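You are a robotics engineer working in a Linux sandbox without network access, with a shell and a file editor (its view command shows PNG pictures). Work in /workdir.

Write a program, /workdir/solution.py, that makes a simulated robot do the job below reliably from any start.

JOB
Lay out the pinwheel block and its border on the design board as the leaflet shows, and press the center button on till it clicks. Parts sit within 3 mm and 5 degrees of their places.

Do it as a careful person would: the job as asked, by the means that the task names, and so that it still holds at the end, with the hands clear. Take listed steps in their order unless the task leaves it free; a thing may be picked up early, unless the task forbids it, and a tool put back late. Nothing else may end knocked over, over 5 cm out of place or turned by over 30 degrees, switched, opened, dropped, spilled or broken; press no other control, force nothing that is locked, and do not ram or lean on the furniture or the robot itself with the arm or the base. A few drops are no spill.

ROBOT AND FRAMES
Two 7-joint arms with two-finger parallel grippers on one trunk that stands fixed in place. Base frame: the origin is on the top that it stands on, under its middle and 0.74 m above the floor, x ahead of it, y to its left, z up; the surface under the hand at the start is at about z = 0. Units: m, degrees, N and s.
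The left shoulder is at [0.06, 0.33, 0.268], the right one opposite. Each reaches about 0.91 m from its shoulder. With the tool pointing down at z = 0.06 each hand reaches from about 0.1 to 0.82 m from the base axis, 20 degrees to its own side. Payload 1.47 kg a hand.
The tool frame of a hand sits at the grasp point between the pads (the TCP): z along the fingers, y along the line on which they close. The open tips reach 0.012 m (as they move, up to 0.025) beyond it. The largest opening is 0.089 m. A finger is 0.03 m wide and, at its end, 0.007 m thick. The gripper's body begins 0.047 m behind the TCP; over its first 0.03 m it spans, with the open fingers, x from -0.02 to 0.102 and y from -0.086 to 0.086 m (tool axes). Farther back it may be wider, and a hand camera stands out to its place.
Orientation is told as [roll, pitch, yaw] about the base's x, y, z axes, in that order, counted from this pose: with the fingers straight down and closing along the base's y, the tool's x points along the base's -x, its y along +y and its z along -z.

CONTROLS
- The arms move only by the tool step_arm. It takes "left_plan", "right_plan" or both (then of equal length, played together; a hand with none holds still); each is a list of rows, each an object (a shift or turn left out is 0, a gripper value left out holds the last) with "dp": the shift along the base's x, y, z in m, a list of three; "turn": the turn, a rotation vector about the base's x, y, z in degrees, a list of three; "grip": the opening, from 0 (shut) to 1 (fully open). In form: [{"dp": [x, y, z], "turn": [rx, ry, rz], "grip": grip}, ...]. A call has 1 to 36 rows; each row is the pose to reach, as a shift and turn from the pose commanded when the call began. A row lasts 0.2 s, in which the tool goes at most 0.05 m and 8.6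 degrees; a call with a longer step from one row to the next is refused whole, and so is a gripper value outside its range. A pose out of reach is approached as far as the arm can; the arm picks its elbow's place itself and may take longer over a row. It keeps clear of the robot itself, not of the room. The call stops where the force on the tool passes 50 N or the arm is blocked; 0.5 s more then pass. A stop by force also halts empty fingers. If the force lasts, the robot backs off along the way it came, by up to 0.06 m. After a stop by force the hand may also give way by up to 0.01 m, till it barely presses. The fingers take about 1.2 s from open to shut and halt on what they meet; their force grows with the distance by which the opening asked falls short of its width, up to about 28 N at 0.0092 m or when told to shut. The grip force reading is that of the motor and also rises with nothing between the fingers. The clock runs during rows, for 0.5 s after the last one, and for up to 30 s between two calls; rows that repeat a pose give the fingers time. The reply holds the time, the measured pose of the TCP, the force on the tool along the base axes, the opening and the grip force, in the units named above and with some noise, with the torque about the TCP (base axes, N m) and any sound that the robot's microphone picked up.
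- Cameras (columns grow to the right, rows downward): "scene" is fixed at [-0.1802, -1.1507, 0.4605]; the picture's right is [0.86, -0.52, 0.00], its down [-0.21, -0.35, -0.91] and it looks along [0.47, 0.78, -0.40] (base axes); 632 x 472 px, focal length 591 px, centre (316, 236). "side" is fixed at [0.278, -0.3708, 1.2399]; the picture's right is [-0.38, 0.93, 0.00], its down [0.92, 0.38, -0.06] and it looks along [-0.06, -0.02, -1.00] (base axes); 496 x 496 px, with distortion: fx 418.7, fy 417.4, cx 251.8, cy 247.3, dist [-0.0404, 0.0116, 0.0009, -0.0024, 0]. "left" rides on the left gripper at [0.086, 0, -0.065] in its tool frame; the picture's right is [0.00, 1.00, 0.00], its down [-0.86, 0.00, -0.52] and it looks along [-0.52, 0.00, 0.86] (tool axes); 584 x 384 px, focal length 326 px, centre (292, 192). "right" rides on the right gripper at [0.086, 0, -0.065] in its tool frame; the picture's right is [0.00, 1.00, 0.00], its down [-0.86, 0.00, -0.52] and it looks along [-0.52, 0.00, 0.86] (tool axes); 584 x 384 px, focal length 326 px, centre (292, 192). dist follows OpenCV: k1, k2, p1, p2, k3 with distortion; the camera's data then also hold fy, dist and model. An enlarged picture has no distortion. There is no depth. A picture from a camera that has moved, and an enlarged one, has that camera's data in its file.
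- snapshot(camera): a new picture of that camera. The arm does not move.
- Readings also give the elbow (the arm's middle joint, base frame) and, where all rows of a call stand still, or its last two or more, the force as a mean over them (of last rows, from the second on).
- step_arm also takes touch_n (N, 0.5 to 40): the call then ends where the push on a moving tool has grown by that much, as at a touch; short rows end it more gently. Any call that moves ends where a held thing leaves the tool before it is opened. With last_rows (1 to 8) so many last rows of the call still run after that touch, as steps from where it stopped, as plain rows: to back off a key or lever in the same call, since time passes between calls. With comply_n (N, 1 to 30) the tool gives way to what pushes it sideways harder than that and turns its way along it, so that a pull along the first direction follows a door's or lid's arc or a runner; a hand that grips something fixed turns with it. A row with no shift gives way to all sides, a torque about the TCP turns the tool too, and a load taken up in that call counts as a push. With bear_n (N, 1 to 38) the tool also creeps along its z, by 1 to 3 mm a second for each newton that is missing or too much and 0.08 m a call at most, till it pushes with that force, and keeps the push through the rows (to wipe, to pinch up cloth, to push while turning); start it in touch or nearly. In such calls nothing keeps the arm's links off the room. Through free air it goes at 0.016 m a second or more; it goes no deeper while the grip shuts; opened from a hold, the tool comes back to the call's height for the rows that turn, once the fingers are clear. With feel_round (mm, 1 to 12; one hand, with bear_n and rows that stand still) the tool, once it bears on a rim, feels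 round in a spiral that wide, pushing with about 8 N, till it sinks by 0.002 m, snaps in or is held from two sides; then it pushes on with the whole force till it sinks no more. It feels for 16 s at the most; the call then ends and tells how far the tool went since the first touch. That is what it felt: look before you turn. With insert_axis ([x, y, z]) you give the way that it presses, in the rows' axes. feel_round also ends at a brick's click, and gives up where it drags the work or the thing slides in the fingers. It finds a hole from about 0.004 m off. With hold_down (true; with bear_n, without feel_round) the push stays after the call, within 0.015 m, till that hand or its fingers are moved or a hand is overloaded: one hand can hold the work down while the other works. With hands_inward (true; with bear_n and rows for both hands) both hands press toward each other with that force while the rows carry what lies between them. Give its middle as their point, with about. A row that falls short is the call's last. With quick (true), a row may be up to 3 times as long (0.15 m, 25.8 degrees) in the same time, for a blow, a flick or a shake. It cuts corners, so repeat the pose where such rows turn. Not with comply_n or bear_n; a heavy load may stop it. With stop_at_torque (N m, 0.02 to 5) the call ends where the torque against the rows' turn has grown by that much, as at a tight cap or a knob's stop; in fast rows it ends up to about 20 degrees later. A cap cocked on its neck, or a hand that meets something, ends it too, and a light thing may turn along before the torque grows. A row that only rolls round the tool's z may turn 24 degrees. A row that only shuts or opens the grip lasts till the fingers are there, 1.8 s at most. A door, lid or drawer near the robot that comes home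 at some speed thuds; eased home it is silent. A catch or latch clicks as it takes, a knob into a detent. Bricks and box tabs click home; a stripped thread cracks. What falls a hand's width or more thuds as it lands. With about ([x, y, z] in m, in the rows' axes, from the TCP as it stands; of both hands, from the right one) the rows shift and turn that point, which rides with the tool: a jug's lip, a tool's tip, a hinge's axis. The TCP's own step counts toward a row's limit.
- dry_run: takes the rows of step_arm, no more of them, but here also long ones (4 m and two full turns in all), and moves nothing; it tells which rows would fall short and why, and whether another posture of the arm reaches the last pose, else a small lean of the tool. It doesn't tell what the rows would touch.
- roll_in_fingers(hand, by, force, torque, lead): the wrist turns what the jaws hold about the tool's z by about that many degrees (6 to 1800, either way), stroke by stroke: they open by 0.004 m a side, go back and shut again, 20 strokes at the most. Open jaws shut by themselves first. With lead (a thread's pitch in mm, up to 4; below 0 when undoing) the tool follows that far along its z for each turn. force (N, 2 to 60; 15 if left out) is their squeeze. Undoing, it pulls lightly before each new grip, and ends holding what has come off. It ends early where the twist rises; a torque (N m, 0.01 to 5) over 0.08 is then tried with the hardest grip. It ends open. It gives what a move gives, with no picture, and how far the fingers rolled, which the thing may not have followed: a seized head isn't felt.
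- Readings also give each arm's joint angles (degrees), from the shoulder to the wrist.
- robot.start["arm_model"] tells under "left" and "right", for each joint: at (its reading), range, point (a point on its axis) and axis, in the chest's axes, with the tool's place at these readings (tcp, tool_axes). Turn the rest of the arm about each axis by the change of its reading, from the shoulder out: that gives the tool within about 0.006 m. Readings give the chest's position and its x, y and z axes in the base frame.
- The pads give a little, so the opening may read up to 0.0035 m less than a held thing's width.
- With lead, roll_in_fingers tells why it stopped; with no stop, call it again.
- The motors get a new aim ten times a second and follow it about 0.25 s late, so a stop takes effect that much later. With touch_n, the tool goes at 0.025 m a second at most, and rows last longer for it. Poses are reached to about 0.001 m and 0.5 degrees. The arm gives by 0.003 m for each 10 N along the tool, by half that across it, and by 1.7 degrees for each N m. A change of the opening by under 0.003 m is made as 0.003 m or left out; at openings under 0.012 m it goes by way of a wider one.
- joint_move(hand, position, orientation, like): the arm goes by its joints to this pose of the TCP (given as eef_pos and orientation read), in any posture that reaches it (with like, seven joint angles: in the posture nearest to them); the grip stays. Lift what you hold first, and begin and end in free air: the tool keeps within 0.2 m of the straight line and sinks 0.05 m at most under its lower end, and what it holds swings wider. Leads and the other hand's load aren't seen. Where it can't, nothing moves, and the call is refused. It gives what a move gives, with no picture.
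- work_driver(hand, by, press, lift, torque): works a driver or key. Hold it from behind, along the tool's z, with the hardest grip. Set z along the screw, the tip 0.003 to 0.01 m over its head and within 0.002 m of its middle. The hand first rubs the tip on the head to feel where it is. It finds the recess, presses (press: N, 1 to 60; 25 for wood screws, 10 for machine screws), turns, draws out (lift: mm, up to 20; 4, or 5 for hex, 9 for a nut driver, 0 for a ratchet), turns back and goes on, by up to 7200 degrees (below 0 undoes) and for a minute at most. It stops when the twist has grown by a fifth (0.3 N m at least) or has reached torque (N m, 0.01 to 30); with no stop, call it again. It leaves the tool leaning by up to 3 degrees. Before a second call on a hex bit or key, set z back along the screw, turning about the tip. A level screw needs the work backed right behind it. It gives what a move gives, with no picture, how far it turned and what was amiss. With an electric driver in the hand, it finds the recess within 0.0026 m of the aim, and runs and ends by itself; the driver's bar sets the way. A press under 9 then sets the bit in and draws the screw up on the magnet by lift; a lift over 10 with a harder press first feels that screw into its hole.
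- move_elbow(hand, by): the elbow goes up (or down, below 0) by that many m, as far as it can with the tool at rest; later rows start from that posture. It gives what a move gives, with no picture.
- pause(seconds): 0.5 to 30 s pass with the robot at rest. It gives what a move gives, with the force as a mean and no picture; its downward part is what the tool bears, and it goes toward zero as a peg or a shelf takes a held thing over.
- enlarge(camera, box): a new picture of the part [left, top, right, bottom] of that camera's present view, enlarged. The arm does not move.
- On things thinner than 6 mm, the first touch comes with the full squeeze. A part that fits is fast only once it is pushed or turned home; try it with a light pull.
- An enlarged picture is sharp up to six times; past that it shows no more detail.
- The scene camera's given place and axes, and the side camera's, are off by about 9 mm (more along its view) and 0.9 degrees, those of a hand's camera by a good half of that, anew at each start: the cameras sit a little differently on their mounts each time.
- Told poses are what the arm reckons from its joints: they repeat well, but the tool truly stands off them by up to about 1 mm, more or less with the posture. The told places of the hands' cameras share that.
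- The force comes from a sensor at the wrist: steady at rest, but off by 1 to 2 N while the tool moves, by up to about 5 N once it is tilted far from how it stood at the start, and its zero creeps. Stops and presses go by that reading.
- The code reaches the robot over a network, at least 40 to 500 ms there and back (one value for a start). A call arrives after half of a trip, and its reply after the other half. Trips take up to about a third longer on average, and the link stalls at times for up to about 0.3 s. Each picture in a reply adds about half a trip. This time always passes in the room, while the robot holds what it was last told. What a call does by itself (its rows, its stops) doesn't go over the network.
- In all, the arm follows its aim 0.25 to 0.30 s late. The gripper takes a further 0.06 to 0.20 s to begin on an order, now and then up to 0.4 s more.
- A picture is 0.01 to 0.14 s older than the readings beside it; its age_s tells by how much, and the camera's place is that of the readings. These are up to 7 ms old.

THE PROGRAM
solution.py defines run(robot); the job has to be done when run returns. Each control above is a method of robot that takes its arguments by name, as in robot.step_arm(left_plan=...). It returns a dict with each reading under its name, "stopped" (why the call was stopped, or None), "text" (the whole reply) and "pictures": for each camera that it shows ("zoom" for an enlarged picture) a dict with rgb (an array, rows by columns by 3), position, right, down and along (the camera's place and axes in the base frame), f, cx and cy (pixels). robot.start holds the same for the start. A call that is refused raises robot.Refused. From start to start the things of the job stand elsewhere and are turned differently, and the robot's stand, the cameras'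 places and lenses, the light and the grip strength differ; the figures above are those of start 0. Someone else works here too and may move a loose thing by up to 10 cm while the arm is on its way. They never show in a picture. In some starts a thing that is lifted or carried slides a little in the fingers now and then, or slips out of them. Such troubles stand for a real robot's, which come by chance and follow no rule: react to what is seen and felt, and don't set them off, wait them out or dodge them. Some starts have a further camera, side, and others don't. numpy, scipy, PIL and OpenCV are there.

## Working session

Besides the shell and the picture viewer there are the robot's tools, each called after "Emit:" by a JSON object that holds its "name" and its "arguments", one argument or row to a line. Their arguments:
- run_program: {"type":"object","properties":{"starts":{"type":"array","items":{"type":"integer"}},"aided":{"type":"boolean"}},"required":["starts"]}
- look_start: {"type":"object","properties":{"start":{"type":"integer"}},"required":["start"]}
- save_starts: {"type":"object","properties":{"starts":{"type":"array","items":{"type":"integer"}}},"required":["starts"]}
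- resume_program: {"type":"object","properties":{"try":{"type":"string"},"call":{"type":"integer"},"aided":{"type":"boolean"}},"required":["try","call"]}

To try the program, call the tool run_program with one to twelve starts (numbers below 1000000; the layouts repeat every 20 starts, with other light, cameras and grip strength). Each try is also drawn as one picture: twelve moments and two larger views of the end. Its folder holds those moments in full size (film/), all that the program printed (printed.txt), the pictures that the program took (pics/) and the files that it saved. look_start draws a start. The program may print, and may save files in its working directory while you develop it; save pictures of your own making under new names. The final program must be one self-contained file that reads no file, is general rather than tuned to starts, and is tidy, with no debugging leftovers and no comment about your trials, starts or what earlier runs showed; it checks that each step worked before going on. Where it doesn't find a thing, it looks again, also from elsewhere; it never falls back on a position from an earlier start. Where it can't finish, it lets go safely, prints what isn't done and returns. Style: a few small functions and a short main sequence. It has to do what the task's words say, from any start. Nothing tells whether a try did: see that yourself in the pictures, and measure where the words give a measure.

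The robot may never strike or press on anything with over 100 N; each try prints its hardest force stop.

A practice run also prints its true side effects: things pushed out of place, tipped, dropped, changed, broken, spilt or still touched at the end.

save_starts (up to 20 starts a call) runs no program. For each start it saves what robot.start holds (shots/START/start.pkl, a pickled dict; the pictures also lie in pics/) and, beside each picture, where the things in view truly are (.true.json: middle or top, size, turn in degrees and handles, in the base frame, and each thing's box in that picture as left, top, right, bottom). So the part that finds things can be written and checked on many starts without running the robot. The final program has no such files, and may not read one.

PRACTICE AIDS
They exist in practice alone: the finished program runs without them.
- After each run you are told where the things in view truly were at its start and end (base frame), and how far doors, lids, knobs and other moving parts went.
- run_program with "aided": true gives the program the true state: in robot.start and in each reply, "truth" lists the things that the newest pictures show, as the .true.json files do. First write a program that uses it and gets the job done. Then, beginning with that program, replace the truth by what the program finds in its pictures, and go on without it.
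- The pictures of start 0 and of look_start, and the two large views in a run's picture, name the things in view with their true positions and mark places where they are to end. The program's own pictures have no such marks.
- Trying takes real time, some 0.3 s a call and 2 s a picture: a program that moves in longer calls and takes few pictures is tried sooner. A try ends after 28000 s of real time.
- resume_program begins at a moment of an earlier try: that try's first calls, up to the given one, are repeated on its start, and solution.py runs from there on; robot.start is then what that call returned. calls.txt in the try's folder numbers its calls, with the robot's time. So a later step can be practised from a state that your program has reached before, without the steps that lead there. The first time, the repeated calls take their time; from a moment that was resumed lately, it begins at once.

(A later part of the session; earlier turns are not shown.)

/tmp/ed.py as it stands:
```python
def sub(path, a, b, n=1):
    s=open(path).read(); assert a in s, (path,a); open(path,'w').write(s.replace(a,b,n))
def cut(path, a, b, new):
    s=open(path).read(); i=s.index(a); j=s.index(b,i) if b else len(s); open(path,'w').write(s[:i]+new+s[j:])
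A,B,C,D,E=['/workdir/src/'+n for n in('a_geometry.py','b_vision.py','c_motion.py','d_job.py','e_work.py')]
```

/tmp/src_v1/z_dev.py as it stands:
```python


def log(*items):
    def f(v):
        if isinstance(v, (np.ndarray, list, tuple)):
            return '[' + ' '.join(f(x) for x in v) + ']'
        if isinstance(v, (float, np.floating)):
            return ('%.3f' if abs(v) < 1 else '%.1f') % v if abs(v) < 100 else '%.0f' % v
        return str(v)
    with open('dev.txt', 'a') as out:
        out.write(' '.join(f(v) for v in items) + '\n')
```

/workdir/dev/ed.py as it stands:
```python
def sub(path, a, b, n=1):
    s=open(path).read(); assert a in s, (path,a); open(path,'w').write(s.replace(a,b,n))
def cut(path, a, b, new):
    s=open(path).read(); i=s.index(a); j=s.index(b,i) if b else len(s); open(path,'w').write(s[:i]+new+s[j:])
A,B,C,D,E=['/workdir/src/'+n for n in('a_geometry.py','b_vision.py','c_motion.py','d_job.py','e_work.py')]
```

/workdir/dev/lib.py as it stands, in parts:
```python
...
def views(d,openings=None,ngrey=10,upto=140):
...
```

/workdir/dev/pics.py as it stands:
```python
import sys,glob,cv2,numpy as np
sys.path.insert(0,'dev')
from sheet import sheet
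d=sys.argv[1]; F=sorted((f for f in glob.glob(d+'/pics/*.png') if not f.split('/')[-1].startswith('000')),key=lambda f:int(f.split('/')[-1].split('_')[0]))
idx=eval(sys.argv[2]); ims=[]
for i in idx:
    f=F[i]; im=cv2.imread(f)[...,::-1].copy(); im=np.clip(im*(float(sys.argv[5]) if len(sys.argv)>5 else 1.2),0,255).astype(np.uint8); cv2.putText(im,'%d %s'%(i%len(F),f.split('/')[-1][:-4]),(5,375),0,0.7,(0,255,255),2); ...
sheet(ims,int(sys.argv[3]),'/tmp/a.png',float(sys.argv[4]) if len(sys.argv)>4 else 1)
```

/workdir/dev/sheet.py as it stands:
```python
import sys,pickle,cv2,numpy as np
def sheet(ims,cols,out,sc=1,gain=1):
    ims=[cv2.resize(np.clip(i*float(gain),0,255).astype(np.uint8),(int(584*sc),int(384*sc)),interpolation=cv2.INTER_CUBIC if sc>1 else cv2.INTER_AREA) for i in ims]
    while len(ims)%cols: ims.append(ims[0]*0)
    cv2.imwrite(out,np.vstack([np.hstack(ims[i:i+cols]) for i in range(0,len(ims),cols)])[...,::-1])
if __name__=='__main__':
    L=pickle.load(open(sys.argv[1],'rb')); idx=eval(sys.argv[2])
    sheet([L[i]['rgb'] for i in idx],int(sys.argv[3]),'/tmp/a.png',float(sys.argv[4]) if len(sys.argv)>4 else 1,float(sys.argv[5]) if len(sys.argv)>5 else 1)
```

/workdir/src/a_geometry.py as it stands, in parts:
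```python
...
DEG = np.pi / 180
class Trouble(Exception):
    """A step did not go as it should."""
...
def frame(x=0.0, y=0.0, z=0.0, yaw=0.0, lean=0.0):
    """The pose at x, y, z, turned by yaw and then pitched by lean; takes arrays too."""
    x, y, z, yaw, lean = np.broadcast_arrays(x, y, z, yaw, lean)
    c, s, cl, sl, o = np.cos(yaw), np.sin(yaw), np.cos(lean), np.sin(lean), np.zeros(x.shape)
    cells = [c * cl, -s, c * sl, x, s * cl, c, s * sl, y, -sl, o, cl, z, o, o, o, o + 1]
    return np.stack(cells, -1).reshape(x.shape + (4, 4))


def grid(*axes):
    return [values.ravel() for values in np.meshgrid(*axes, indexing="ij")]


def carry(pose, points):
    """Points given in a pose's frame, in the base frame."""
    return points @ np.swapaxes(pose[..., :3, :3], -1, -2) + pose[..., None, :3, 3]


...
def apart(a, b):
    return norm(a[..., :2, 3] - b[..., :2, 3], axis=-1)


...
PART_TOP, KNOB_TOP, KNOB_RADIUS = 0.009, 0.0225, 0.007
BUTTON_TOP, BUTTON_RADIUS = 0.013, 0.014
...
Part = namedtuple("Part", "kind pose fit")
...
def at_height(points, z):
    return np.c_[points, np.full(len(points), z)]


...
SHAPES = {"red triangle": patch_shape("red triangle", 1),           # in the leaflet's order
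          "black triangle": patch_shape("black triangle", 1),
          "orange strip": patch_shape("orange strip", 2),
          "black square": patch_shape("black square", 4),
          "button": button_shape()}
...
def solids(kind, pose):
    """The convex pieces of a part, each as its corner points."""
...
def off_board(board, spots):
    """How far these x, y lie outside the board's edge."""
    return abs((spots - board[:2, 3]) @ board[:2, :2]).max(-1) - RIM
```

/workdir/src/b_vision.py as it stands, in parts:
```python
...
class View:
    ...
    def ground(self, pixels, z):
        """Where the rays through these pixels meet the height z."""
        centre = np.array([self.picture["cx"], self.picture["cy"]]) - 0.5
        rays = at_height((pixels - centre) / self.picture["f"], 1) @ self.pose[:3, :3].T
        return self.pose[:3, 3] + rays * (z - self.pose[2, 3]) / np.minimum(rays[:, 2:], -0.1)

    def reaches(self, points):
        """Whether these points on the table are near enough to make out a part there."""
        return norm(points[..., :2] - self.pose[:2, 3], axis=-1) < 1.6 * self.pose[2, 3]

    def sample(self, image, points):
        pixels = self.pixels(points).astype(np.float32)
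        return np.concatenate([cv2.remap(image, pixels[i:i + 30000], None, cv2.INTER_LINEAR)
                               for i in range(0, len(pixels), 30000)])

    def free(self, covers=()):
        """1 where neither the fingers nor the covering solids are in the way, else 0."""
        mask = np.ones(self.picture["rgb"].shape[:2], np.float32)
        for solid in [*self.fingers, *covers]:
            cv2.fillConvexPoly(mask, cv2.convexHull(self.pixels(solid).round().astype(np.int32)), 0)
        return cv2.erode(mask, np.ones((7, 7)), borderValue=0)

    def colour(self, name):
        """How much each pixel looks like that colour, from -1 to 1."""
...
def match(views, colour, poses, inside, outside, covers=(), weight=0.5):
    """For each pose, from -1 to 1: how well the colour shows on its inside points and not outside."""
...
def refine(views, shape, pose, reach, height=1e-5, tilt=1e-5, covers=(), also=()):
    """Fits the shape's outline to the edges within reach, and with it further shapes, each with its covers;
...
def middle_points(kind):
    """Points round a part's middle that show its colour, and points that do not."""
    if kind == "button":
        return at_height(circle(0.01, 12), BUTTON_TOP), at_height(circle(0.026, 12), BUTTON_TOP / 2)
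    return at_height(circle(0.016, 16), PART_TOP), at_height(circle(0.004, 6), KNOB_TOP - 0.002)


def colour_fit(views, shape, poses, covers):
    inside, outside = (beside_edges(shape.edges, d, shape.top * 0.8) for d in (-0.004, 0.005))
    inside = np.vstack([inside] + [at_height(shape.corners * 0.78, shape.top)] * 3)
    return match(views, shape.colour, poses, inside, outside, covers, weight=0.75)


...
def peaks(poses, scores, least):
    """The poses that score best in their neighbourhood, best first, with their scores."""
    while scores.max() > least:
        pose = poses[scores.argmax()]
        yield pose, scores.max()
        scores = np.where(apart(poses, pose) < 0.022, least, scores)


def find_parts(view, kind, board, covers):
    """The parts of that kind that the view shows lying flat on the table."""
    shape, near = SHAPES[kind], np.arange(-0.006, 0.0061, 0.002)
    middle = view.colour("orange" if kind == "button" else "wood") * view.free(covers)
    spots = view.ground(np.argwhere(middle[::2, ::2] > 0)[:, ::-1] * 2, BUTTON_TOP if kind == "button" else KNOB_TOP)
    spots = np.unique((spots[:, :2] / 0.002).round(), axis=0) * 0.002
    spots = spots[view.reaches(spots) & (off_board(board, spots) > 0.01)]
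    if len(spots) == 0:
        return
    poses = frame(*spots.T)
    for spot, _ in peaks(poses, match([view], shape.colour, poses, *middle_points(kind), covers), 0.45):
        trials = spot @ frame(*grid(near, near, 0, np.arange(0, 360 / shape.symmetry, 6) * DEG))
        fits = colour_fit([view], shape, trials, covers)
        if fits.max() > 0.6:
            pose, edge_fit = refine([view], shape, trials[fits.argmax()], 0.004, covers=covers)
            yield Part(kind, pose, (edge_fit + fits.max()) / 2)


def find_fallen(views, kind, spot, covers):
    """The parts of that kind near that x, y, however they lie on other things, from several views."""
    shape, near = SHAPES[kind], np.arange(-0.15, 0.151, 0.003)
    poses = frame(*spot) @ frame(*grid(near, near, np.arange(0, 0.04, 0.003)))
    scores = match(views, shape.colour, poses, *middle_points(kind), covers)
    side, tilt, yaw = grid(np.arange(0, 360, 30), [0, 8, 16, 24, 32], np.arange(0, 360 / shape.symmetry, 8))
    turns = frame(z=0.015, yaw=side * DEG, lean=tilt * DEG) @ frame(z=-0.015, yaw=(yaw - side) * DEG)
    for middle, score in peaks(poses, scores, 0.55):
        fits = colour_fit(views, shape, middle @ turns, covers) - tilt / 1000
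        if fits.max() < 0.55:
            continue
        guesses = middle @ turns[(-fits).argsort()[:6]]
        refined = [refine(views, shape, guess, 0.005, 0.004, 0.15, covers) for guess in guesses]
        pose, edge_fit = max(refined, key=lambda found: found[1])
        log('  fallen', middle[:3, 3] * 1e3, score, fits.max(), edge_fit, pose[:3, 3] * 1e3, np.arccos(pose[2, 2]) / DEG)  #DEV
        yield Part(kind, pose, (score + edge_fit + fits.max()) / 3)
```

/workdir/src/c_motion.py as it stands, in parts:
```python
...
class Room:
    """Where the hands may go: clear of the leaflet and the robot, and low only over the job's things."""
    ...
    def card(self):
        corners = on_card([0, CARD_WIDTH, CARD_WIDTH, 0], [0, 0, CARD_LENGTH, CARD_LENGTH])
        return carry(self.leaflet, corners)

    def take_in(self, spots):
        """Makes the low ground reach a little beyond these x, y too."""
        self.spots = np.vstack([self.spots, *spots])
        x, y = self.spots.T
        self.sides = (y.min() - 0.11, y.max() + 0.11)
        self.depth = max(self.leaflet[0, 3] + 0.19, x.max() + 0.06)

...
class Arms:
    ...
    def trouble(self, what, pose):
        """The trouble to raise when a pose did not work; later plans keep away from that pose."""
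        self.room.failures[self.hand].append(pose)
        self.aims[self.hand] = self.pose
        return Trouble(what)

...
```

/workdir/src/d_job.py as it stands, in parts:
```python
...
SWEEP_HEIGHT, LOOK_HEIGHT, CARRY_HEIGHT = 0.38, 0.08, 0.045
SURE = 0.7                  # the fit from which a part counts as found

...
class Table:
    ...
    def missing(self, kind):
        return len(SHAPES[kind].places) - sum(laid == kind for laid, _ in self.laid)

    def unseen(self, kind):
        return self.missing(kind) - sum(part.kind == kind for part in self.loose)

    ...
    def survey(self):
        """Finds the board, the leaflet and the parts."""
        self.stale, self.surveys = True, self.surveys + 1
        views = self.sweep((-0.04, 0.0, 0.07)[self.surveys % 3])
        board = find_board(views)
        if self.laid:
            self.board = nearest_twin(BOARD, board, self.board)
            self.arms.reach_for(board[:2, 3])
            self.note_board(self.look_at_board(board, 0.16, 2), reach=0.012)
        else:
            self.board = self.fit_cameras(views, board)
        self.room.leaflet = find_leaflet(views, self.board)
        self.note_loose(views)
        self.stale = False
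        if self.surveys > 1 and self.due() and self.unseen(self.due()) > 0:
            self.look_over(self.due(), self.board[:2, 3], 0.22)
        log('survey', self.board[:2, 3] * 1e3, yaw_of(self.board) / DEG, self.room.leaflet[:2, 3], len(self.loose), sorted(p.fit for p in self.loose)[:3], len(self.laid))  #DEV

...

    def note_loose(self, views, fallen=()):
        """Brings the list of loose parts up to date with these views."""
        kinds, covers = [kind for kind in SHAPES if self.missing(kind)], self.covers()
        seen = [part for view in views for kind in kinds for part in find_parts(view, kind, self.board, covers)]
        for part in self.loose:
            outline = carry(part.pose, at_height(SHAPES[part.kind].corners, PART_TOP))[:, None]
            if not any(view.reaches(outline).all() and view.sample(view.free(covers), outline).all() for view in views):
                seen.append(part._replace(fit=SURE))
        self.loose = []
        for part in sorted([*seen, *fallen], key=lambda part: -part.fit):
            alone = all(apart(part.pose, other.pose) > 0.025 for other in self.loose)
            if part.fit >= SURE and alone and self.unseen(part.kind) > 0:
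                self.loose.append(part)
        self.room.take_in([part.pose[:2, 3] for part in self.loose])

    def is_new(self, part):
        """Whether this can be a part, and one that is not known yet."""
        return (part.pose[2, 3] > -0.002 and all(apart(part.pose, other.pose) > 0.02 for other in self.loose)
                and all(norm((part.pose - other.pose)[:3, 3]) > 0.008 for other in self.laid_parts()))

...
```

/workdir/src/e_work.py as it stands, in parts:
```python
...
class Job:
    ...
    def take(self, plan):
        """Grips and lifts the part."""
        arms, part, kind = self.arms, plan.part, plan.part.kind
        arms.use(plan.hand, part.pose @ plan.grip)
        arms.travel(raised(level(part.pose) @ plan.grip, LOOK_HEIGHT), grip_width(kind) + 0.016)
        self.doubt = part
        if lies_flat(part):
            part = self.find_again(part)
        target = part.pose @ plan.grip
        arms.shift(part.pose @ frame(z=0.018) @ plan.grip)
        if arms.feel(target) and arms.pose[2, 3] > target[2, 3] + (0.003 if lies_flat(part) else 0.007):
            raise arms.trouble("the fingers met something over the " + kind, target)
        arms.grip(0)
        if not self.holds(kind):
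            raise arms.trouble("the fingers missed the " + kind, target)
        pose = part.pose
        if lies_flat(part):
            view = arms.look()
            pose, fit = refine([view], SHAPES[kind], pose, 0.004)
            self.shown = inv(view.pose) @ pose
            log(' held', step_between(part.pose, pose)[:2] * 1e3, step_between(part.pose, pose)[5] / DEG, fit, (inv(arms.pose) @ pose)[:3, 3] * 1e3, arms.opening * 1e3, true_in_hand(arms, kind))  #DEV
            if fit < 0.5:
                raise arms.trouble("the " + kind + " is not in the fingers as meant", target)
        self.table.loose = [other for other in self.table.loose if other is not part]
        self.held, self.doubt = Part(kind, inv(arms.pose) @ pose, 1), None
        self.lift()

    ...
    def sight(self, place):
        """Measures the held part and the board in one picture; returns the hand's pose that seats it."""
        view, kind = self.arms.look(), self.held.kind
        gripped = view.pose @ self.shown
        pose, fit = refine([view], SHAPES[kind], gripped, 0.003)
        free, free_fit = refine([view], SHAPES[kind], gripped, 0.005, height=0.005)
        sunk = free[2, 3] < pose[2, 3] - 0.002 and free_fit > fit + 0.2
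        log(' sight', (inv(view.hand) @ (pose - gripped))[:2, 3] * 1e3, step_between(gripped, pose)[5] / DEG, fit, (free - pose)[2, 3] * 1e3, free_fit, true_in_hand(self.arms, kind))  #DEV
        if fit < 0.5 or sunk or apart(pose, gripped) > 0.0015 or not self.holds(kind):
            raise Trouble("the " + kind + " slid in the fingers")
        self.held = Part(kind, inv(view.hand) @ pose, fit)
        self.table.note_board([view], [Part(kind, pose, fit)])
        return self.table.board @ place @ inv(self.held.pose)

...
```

```bash
cd /workdir && python3 dev/pics.py runs/031_start111 "[116,117,118,122]" 2 1.3 1.1; grep -E "^11[5-8] " runs/031_start111/dev.txt | grep -v -e "sits" -e changed | cut -c1-140;  python3 - <<'EOF'
import glob,collections,numpy as np,re
g=collections.defaultdict(list); h=collections.defaultdict(list)
for f in sorted(glob.glob('runs/02[3-9]_start*/dev.txt')+glob.glob('runs/03*_start*/dev.txt')):
    k=None
    for l in open(f):
        m=re.match(r'\s*(\d+) (red triangle|black triangle|orange strip|black square|button) (\d) (left|right)',l)
        if m: k=m[2]
        elif ' sight ' in l: g[k].append((float(l.split(']')[1].split()[1]),f[5:17]+' '+l.split()[0]))
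        elif ' held [' in l: h[k].append((float(l.split(']')[1].split()[1]),f[5:17]+' '+l.split()[0]))
for n,G in(('sight',g),('held',h)):
  for k,v in G.items(): print(n,k,len(v),sorted(v)[:7])
EOF
```

```text
115   board [0.23 0.35] -0.06 0.65
115   board [0.38 0.70] 0.05 0.77
115 button 0 right 26.2 [0.67 -0.44 -0.00] [0.61 -10.8 70.8 -21.0] [0.28 27.6 98.2 -21.0] 880
115   J right [0.61 -10.9 0.11 70.8 -21.0] [10 37 -35 93 49 60 74] [0.27 -0.32 0.47]
116  look [-0.29 0.03] 1.0
117  held [0.94 -1.5] -0.00 0.95 [-3.8 -1.2 -31.7] 27.6 None
117   J right [0.28 27.9 0.08 98.1 -21.3] [37 -14 -22 159 21 43 53] [0.05 -0.36 0.56]
118  sight [-0.23 0.30] -0.05 0.58 5.8 0.76 None
118   board [-0.18 0.72] 0.02 0.78
118  sink [-0.05 -0.35 8.1] 0.10
118  sink [-0.05 -0.45 8.0] -0.30
sight red triangle 111 [(0.73, '027_start39/ 18'), (0.79, '027_start39/ 38'), (0.79, '028_start19/ 31'), (0.8, '028_start19/ 39'), (0.8, '031_start111 31'), (0.81, '027_start39/ 24'), (0.81, '028_start19/ 38')]
sight black triangle 128 [(0.78, '024_start23/ 56'), (0.78, '031_start111 37'), (0.78, '031_start111 49'), (0.8, '031_start111 50'), (0.81, '027_start34/ 55'), (0.81, '028_start19/ 81'), (0.81, '031_start111 52')]
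sight orange strip 113 [(0.53, '027_start39/ 90'), (0.56, '027_start39/ 94'), (0.57, '027_start39/ 93'), (0.58, '027_start39/ 91'), (0.61, '027_start39/ 83'), (0.62, '027_start32/ 70'), (0.62, '027_start39/ 84')]
sight black square 152 [(0.28, '024_start23/ 107'), (0.71, '027_start38/ 104'), (0.73, '027_start38/ 105'), (0.76, '027_start38/ 106'), (0.77, '024_start22/ 81'), (0.8, '024_start23/ 127'), (0.8, '028_start19/ 118')]
sight button 34 [(0.56, '031_start111 120'), (0.58, '024_start31/ 113'), (0.58, '031_start111 118'), (0.58, '031_start111 119'), (0.58, '031_start111 121'), (0.67, '031_start111 122'), (0.87, '029_start16/ 150')]
held red triangle 95 [(0.65, '029_start4/d 21'), (0.77, '027_start39/ 40'), (0.84, '024_start26/ 189'), (0.87, '027_start46/ 25'), (0.89, '027_start33/ 25'), (0.89, '027_start38/ 17'), (0.89, '028_start10/ 29')]
held black triangle 93 [(0.44, '027_start34/ 33'), (0.61, '031_start117 56'), (0.75, '027_start37/ 41'), (0.8, '031_start117 60'), (0.82, '029_start4/d 63'), (0.83, '028_start19/ 80'), (0.84, '027_start39/ 57')]
held orange strip 94 [(0.78, '024_start26/ 242'), (0.79, '024_start22/ 67'), (0.82, '024_start26/ 244'), (0.82, '024_start31/ 70'), (0.83, '027_start39/ 89'), (0.85, '024_start29/ 57'), (0.9, '024_start29/ 65')]
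held black square 91 [(0.8, '028_start19/ 117'), (0.86, '027_start38/ 100'), (0.93, '027_start37/ 83'), (0.93, '031_start117 97'), (1.0, '024_start21/ 67'), (1.0, '024_start21/ 71'), (1.0, '024_start21/ 75')]
held button 25 [(0.87, '029_start4/d 134'), (0.9, '031_start117 124'), (0.95, '028_start19/ 137'), (0.95, '031_start111 117'), (0.97, '027_start37/ 90'), (0.97, '027_start38/ 114'), (0.98, '024_start23/ 141')]
```

View /tmp/a.png

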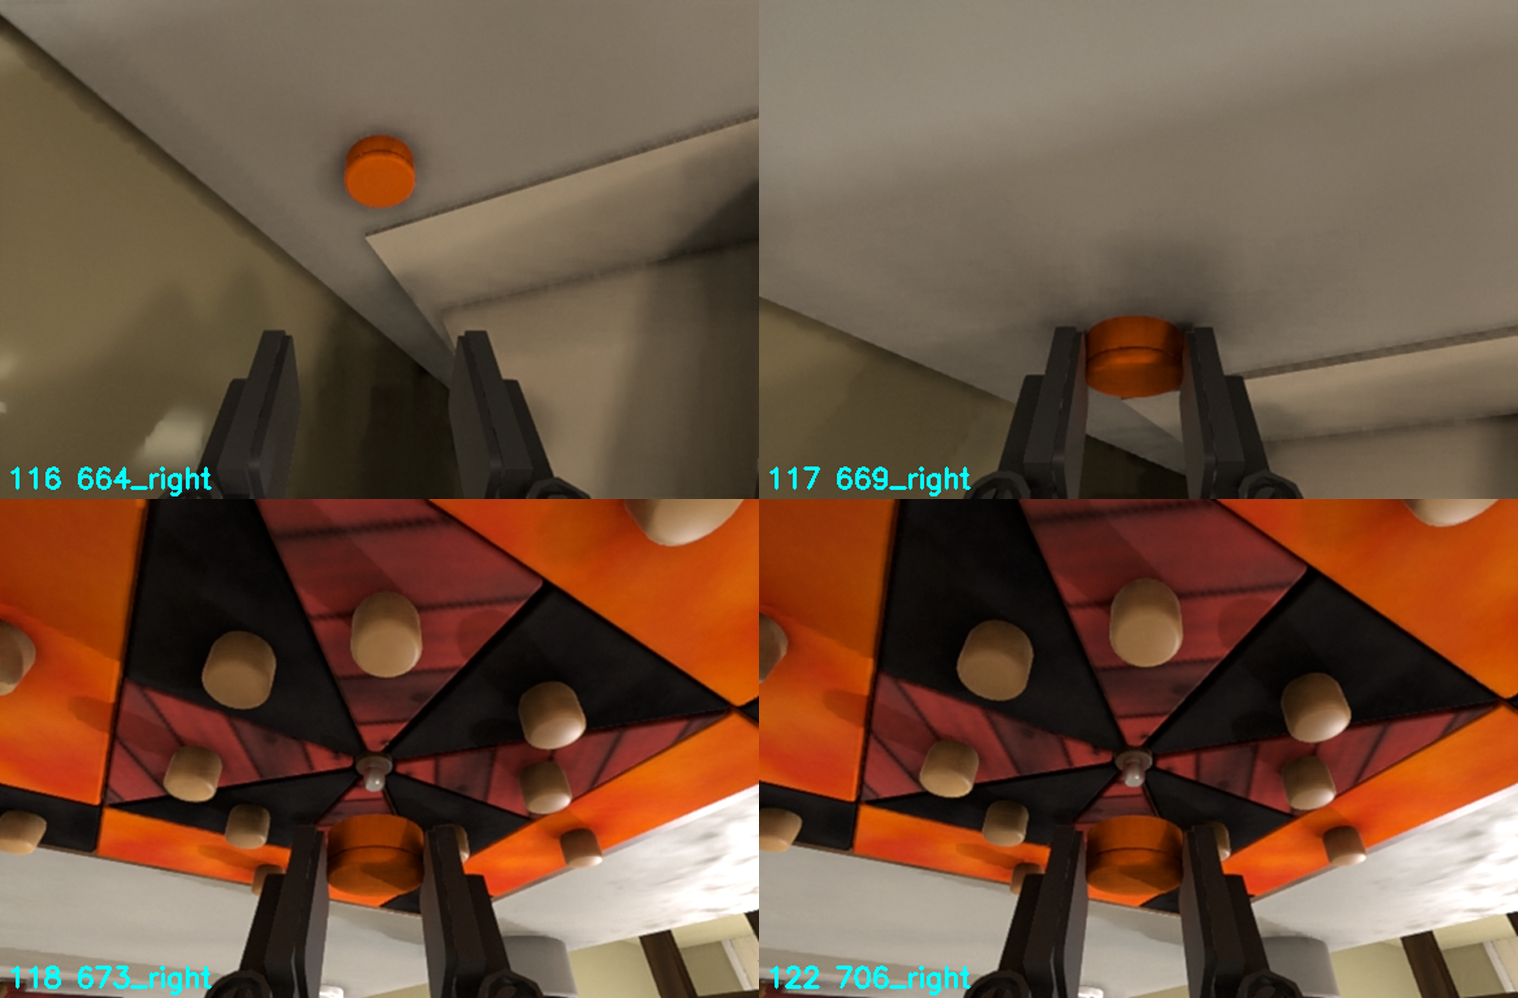

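```bash
cd /workdir && python3 - <<'EOF'
exec(open('/workdir/dev/ed.py').read())
cut(B,"def find_parts(view, kind, board, covers):","def find_fallen(",'''def guess_poses(view, kind, board, covers):
    """Rough poses of the parts of that kind that the view shows lying flat on the table."""
    shape, near = SHAPES[kind], np.arange(-0.006, 0.0061, 0.002)
    middle = view.colour("orange" if kind == "button" else "wood") * view.free(covers)
    spots = view.ground(np.argwhere(middle[::2, ::2] > 0)[:, ::-1] * 2, BUTTON_TOP if kind == "button" else KNOB_TOP)
    spots = np.unique((spots[:, :2] / 0.002).round(), axis=0) * 0.002
    spots = spots[view.reaches(spots) & (off_board(board, spots) > 0.01)]
    if len(spots) == 0:
        return
    poses = frame(*spots.T)
    for spot, _ in peaks(poses, match([view], shape.colour, poses, *middle_points(kind), covers), 0.45):
        guesses = spot @ frame(*grid(near, near, 0, np.arange(0, 360 / shape.symmetry, 6) * DEG))
        fits = colour_fit([view], shape, guesses, covers)
        if fits.max() > 0.6:
            yield guesses[fits.argmax()]


def measure(view, kind, guess, covers):
    pose, edge_fit = refine([view], SHAPES[kind], guess, 0.004, covers=covers)
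    return Part(kind, pose, (edge_fit + colour_fit([view], SHAPES[kind], np.array([guess, pose]), covers).max()) / 2)


def distinct(parts):
    """The part that fits best at each spot, best first."""
    kept = []
    for part in sorted(parts, key=lambda part: -part.fit):
        if all(apart(part.pose, other.pose) > 0.025 for other in kept):
            kept.append(part)
    return kept


def neighbours(part, others):
    """The solids of the patches that lie so near that they may blend with the part's outline."""
    near = [other for other in others if other.kind != "button" and 0.025 < apart(part.pose, other.pose) < 0.1]
    return [solid for other in near for solid in solids(other.kind, other.pose)]


def find_parts(view, kinds, board, covers):
    """The parts of these kinds that the view shows lying flat on the table, alone or side by side."""
    guesses = [(kind, guess) for kind in kinds for guess in guess_poses(view, kind, board, covers)]
    parts = [measure(view, kind, guess, covers) for kind, guess in guesses]
    best = distinct(parts)
    for part, (kind, guess) in zip(parts, guesses):
        yield part
        if part.fit < 0.9 and neighbours(part, best):
            yield measure(view, kind, guess, covers + neighbours(part, best))


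''')
sub(B,'''        if fits.max() < 0.55:
            continue
''','''        knob = carry(middle, np.array([(0, 0, KNOB_TOP)]))[None]
        if fits.max() < 0.55 or sum(view.sample(view.free(covers), knob)[0, 0] for view in views) < 1.5:
            continue
''')
cut(D,"    def note_loose(self, views, fallen=()):","    def is_new(",'''    def note_loose(self, views, fallen=(), least=SURE):
        """Brings the list of loose parts up to date with these views."""
        kinds, covers = [kind for kind in SHAPES if self.missing(kind)], self.covers()
        seen = [part for view in views for part in find_parts(view, kinds, self.board, covers)]
        for part in self.loose:
            outline = carry(part.pose, at_height(SHAPES[part.kind].corners, PART_TOP))[:, None]
            if not any(view.reaches(outline).all() and view.sample(view.free(covers), outline).all() for view in views):
                seen.append(part._replace(fit=SURE))
        self.loose = []
        for part in distinct([*seen, *fallen]):
            if part.fit >= least and self.unseen(part.kind) > 0:
                self.loose.append(part)
        self.room.take_in([part.pose[:2, 3] for part in self.loose])

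''')
sub(D,"        self.note_loose(views)\n        self.stale = False","        self.note_loose(views, least=SURE if self.surveys == 1 else LIKELY)\n        self.stale = False")
sub(D,"SURE = 0.7                  # the fit from which a part counts as found","SURE, LIKELY = 0.7, 0.58    # the fits from which a part counts as found, and as worth a closer look")
sub(E,"pose, fit = refine([view], SHAPES[kind], pose, 0.004)","pose, fit = refine([view], SHAPES[kind], pose, 0.004, covers=neighbours(part, self.table.loose))")
sub(E,'''raise Trouble("the " + kind + " slid in the fingers")''','''raise self.arms.trouble("the " + kind + " slid in the fingers", view.hand)''')
EOF
cat > dev/t_sure2.py <<'EOF'
exec(open('/workdir/dev/lib.py').read())
import os
from multiprocessing import Pool
cv2.setNumThreads(1)
def load(d,upto):
    cams,V=views(d,upto=upto); c=pickle.load(open('/tmp/cal_'+os.path.basename(d)+'.pkl','rb'))
    for h in cams: cams[h].mount=c['mounts'][h]
    room=Room(); room.leaflet=c['leaflet']
    return cams,V,c,room
def work(d):
    cams,V,c,room=load(d,10); t0=time.time()
    seen=[p for v in V for p in find_parts(v,list(SHAPES),c['board'],[room.card()])]
    kept=distinct(seen); rival=[(q.fit-p.fit,p.fit,p.kind) for p in seen for q in kept if q.kind!=p.kind and apart(p.pose,q.pose)<0.025 and q.fit>0.7]
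    import collections
    return os.path.basename(d),list(collections.Counter(p.kind for p in kept[:17]).values()),['%s %.2f'%(p.kind[0]+p.kind.split()[-1][0],p.fit) for p in kept[14:20]],'rival',['%.2f/%.2f %s'%r for r in sorted(rival)[:1]],'%.1fs'%(time.time()-t0)
if __name__=='__main__':
    D=['/workdir/runs/'+os.path.basename(f)[4:-4] for f in sorted(glob.glob('/tmp/cal_*.pkl'))]
    with Pool(2) as p:
        for r in p.imap(work,D): print(*r,flush=True)
EOF
OMP_NUM_THREADS=1 OPENBLAS_NUM_THREADS=1 python3 dev/t_sure2.py
```

```text
022_start16 [4, 4, 4, 4, 1] ['os 0.97', 'rt 0.95', 'bb 0.95', 'bb 0.62', 'bb 0.61', 'bb 0.57'] rival ['0.31/0.67 black square'] 7.6s
022_start4 [4, 4, 4, 4, 1] ['rt 0.87', 'bs 0.86', 'bb 0.75', 'bb 0.70', 'bb 0.60', 'bb 0.58'] rival ['0.14/0.73 black square'] 10.0s
022_start8 [4, 4, 4, 4, 1] ['os 0.95', 'bt 0.94', 'bb 0.78', 'bb 0.61', 'bb 0.60', 'bb 0.59'] rival ['0.40/0.60 black square'] 10.4s
024_start21 [4, 4, 4, 4, 1] ['bs 0.97', 'rt 0.94', 'bb 0.81', 'bb 0.63', 'bb 0.61', 'bb 0.58'] rival ['0.29/0.71 black square'] 9.5s
024_start22 [4, 4, 4, 4, 1] ['bt 0.99', 'os 0.98', 'bb 0.82', 'bb 0.66', 'bb 0.63', 'bb 0.58'] rival ['0.38/0.62 black square'] 9.2s
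024_start23 [4, 4, 4, 4, 1] ['bt 0.91', 'bs 0.81', 'bb 0.75', 'bb 0.64', 'bb 0.62', 'bb 0.60'] rival ['0.33/0.63 black square'] 8.3s
024_start26 [4, 4, 4, 4, 1] ['os 0.95', 'os 0.93', 'bb 0.79', 'bb 0.72', 'bb 0.64', 'bb 0.64'] rival ['0.34/0.65 button'] 7.1s
024_start29 [4, 4, 4, 4, 1] ['os 0.98', 'bb 0.97', 'bt 0.94', 'bb 0.69', 'bb 0.62', 'bb 0.62'] rival ['0.35/0.64 button'] 8.1s
024_start31 [4, 4, 4, 4, 1] ['bt 0.94', 'os 0.92', 'bb 0.83', 'bb 0.63', 'bb 0.62', 'bb 0.60'] rival ['0.32/0.68 black square'] 6.6s
027_start32 [4, 4, 4, 1, 4] ['bt 0.98', 'bt 0.97', 'bs 0.95', 'bb 0.63', 'bb 0.62', 'bb 0.59'] rival ['0.26/0.71 black square'] 8.5s
027_start33 [4, 4, 4, 4, 1] ['bt 0.96', 'rt 0.93', 'rt 0.92', 'bb 0.72', 'bb 0.62', 'bb 0.61'] rival ['0.32/0.68 black square'] 8.5s
027_start34 [4, 4, 4, 4, 1] ['os 0.97', 'bt 0.96', 'bb 0.84', 'bb 0.61', 'bb 0.59', 'bb 0.58'] rival ['0.33/0.65 button'] 8.8s
027_start37 [4, 4, 4, 1, 4] ['rt 0.98', 'bt 0.93', 'bt 0.91', 'bb 0.60', 'bb 0.59', 'bb 0.58'] rival ['0.16/0.74 black square'] 10.0s
027_start38 [4, 4, 4, 4, 1] ['bs 0.92', 'bs 0.86', 'bb 0.81', 'bb 0.64', 'bb 0.62', 'bb 0.56'] rival ['0.32/0.63 black square'] 9.1s
027_start39 [4, 4, 4, 4, 1] ['bb 0.89', 'bs 0.88', 'bs 0.88', 'bb 0.65', 'bb 0.62', 'bb 0.60'] rival ['0.40/0.59 black square'] 9.3s
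027_start46 [3, 4, 4, 4, 2] ['rt 0.95', 'bb 0.90', 'bb 0.63', 'bb 0.62', 'bb 0.60', 'bb 0.59'] rival ['0.37/0.62 button'] 6.5s
028_start10 [4, 4, 4, 4, 1] ['bs 0.98', 'rt 0.98', 'bt 0.97', 'bb 0.60', 'bb 0.58', 'bb 0.57'] rival ['0.26/0.74 button'] 7.4s
028_start15 [4, 4, 4, 4, 1] ['bs 0.97', 'bs 0.88', 'bb 0.87', 'bb 0.58', 'bb 0.58', 'bb 0.57'] rival ['0.38/0.62 black square'] 8.9s
028_start19 [4, 4, 4, 4, 1] ['bs 0.85', 'bb 0.82', 'bt 0.78', 'bb 0.66', 'bb 0.63', 'bb 0.59'] rival ['0.32/0.60 black square'] 8.7s
029_start16 [4, 4, 4, 4, 1] ['os 0.97', 'rt 0.96', 'bb 0.90', 'bb 0.59', 'bb 0.58', 'bb 0.58'] rival ['0.31/0.67 black square'] 6.6s
029_start4 [4, 4, 4, 4, 1] ['bs 0.86', 'bt 0.85', 'bb 0.71', 'bb 0.67', 'bb 0.61', 'bb 0.61'] rival ['0.15/0.73 black square'] 7.1s
030_start100 [4, 4, 4, 4, 1] ['os 0.97', 'os 0.91', 'bb 0.86', 'bb 0.64', 'bb 0.62', 'bb 0.62'] rival ['0.38/0.62 black square'] 6.6s
030_start104 [4, 4, 4, 4, 1] ['bs 0.88', 'rt 0.87', 'bb 0.76', 'bb 0.62', 'bb 0.58', 'bb 0.57'] rival ['0.17/0.72 black square'] 7.2s
030_start108 [4, 4, 4, 4, 1] ['bs 0.95', 'bt 0.95', 'bb 0.81', 'bb 0.60', 'bb 0.60', 'bb 0.59'] rival ['0.37/0.63 black square'] 6.0s
030_start110 [4, 4, 4, 4, 1] ['bs 0.96', 'bt 0.95', 'bb 0.87', 'bb 0.63', 'bb 0.61', 'bb 0.61'] rival ['0.38/0.62 black square'] 5.5s
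030_start111 [4, 4, 4, 4, 1] ['bs 0.95', 'os 0.93', 'bb 0.84', 'bb 0.61', 'bb 0.59', 'bb 0.57'] rival ['0.32/0.61 button'] 4.3s
030_start113 [4, 4, 4, 4, 1] ['bt 0.94', 'rt 0.93', 'rt 0.92', 'bb 0.66', 'bb 0.65', 'bb 0.59'] rival ['0.38/0.57 black square'] 6.1s
030_start115 [4, 4, 4, 4, 1] ['bs 0.96', 'bs 0.88', 'bb 0.81', 'bb 0.64', 'bb 0.61', 'bb 0.60'] rival ['0.37/0.63 black square'] 6.4s
030_start116 [4, 4, 4, 4, 1] ['bt 0.85', 'bs 0.79', 'bb 0.77', 'bb 0.58', 'bb 0.57', 'bb 0.57'] rival ['0.31/0.58 button'] 5.2s
030_start117 [4, 4, 4, 4, 1] ['bt 0.85', 'bt 0.82', 'bb 0.70', 'bb 0.70', 'bb 0.64', 'bb 0.62'] rival ['0.05/0.77 black square'] 7.0s
030_start119 [4, 1, 4, 4, 4] ['os 0.98', 'os 0.97', 'bt 0.97', 'bb 0.60', 'bb 0.59', 'bb 0.59'] rival ['0.38/0.60 button'] 5.3s
031_start111 [4, 4, 4, 4, 1] ['bs 0.94', 'os 0.93', 'bb 0.84', 'bb 0.64', 'bb 0.60', 'bb 0.60'] rival ['0.33/0.67 black square'] 4.9s
031_start117 [4, 4, 4, 4, 1] ['bt 0.85', 'bs 0.82', 'bb 0.71', 'bb 0.59', 'bb 0.59', 'bb 0.58'] rival ['0.11/0.74 black square'] 7.2s
```

```bash
cd /workdir && ls && cat build.sh && md5sum final_030.py solution.py && wc -l src/*.py && diff -r src src_bak_030 | head -400
```

```text
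build.sh
dev
final_030.py
mont.py
pics
runs
shots
solution.py
src
src_bak_027
src_bak_030
src_bak_0442
start0
#!/bin/bash
cd /workdir
if [ "$1" = final ]; then cat src/[a-e]_*.py | grep -v '#DEV' > solution.py; else cat src/[a-e]_*.py src/z_dev.py | sed "s/__DROPS__/${1:-0}/" > solution.py; fi
python3 -c "import solution"; rm -rf __pycache__; wc -l solution.py
b2bd89d53d2dbb17f939bb6018ae929f  final_030.py
86ca2fcb41656a75eeeb90173b8f0f5b  solution.py
  213 src/a_geometry.py
  309 src/b_vision.py
  257 src/c_motion.py
  188 src/d_job.py
  314 src/e_work.py
   63 src/z_dev.py
 1344 total
diff -r src/b_vision.py src_bak_030/b_vision.py
245,246c245,246
< def guess_poses(view, kind, board, covers):
<     """Rough poses of the parts of that kind that the view shows lying flat on the table."""
---
> def find_parts(view, kind, board, covers):
>     """The parts of that kind that the view shows lying flat on the table."""
256,257c256,257
<         guesses = spot @ frame(*grid(near, near, 0, np.arange(0, 360 / shape.symmetry, 6) * DEG))
<         fits = colour_fit([view], shape, guesses, covers)
---
>         trials = spot @ frame(*grid(near, near, 0, np.arange(0, 360 / shape.symmetry, 6) * DEG))
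>         fits = colour_fit([view], shape, trials, covers)
259,290c259,260
<             yield guesses[fits.argmax()]
< 
< 
< def measure(view, kind, guess, covers):
<     pose, edge_fit = refine([view], SHAPES[kind], guess, 0.004, covers=covers)
<     return Part(kind, pose, (edge_fit + colour_fit([view], SHAPES[kind], np.array([guess, pose]), covers).max()) / 2)
< 
< 
< def distinct(parts):
<     """The part that fits best at each spot, best first."""
<     kept = []
<     for part in sorted(parts, key=lambda part: -part.fit):
<         if all(apart(part.pose, other.pose) > 0.025 for other in kept):
<             kept.append(part)
<     return kept
< 
< 
< def neighbours(part, others):
<     """The solids of the patches that lie so near that they may blend with the part's outline."""
<     near = [other for other in others if other.kind != "button" and 0.025 < apart(part.pose, other.pose) < 0.1]
<     return [solid for other in near for solid in solids(other.kind, other.pose)]
< 
< 
< def find_parts(view, kinds, board, covers):
<     """The parts of these kinds that the view shows lying flat on the table, alone or side by side."""
<     guesses = [(kind, guess) for kind in kinds for guess in guess_poses(view, kind, board, covers)]
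<     parts = [measure(view, kind, guess, covers) for kind, guess in guesses]
<     best = distinct(parts)
<     for part, (kind, guess) in zip(parts, guesses):
<         yield part
<         if part.fit < 0.9 and neighbours(part, best):
<             yield measure(view, kind, guess, covers + neighbours(part, best))
---
>             pose, edge_fit = refine([view], shape, trials[fits.argmax()], 0.004, covers=covers)
>             yield Part(kind, pose, (edge_fit + fits.max()) / 2)
302,303c272
<         knob = carry(middle, np.array([(0, 0, KNOB_TOP)]))[None]
<         if fits.max() < 0.55 or sum(view.sample(view.free(covers), knob)[0, 0] for view in views) < 1.5:
---
>         if fits.max() < 0.55:
diff -r src/d_job.py src_bak_030/d_job.py
7c7
< SURE, LIKELY = 0.7, 0.58    # the fits from which a part counts as found, and as worth a closer look
---
> SURE = 0.7                  # the fit from which a part counts as found
95c95
<         self.note_loose(views, least=SURE if self.surveys == 1 else LIKELY)
---
>         self.note_loose(views)
147c147
<     def note_loose(self, views, fallen=(), least=SURE):
---
>     def note_loose(self, views, fallen=()):
150c150
<         seen = [part for view in views for part in find_parts(view, kinds, self.board, covers)]
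---
>         seen = [part for view in views for kind in kinds for part in find_parts(view, kind, self.board, covers)]
156,157c156,158
<         for part in distinct([*seen, *fallen]):
<             if part.fit >= least and self.unseen(part.kind) > 0:
---
>         for part in sorted([*seen, *fallen], key=lambda part: -part.fit):
>             alone = all(apart(part.pose, other.pose) > 0.025 for other in self.loose)
>             if part.fit >= SURE and alone and self.unseen(part.kind) > 0:
diff -r src/e_work.py src_bak_030/e_work.py
113c113
<             pose, fit = refine([view], SHAPES[kind], pose, 0.004, covers=neighbours(part, self.table.loose))
---
>             pose, fit = refine([view], SHAPES[kind], pose, 0.004)
160c160
<             raise self.arms.trouble("the " + kind + " slid in the fingers", view.hand)
---
>             raise Trouble("the " + kind + " slid in the fingers")
```

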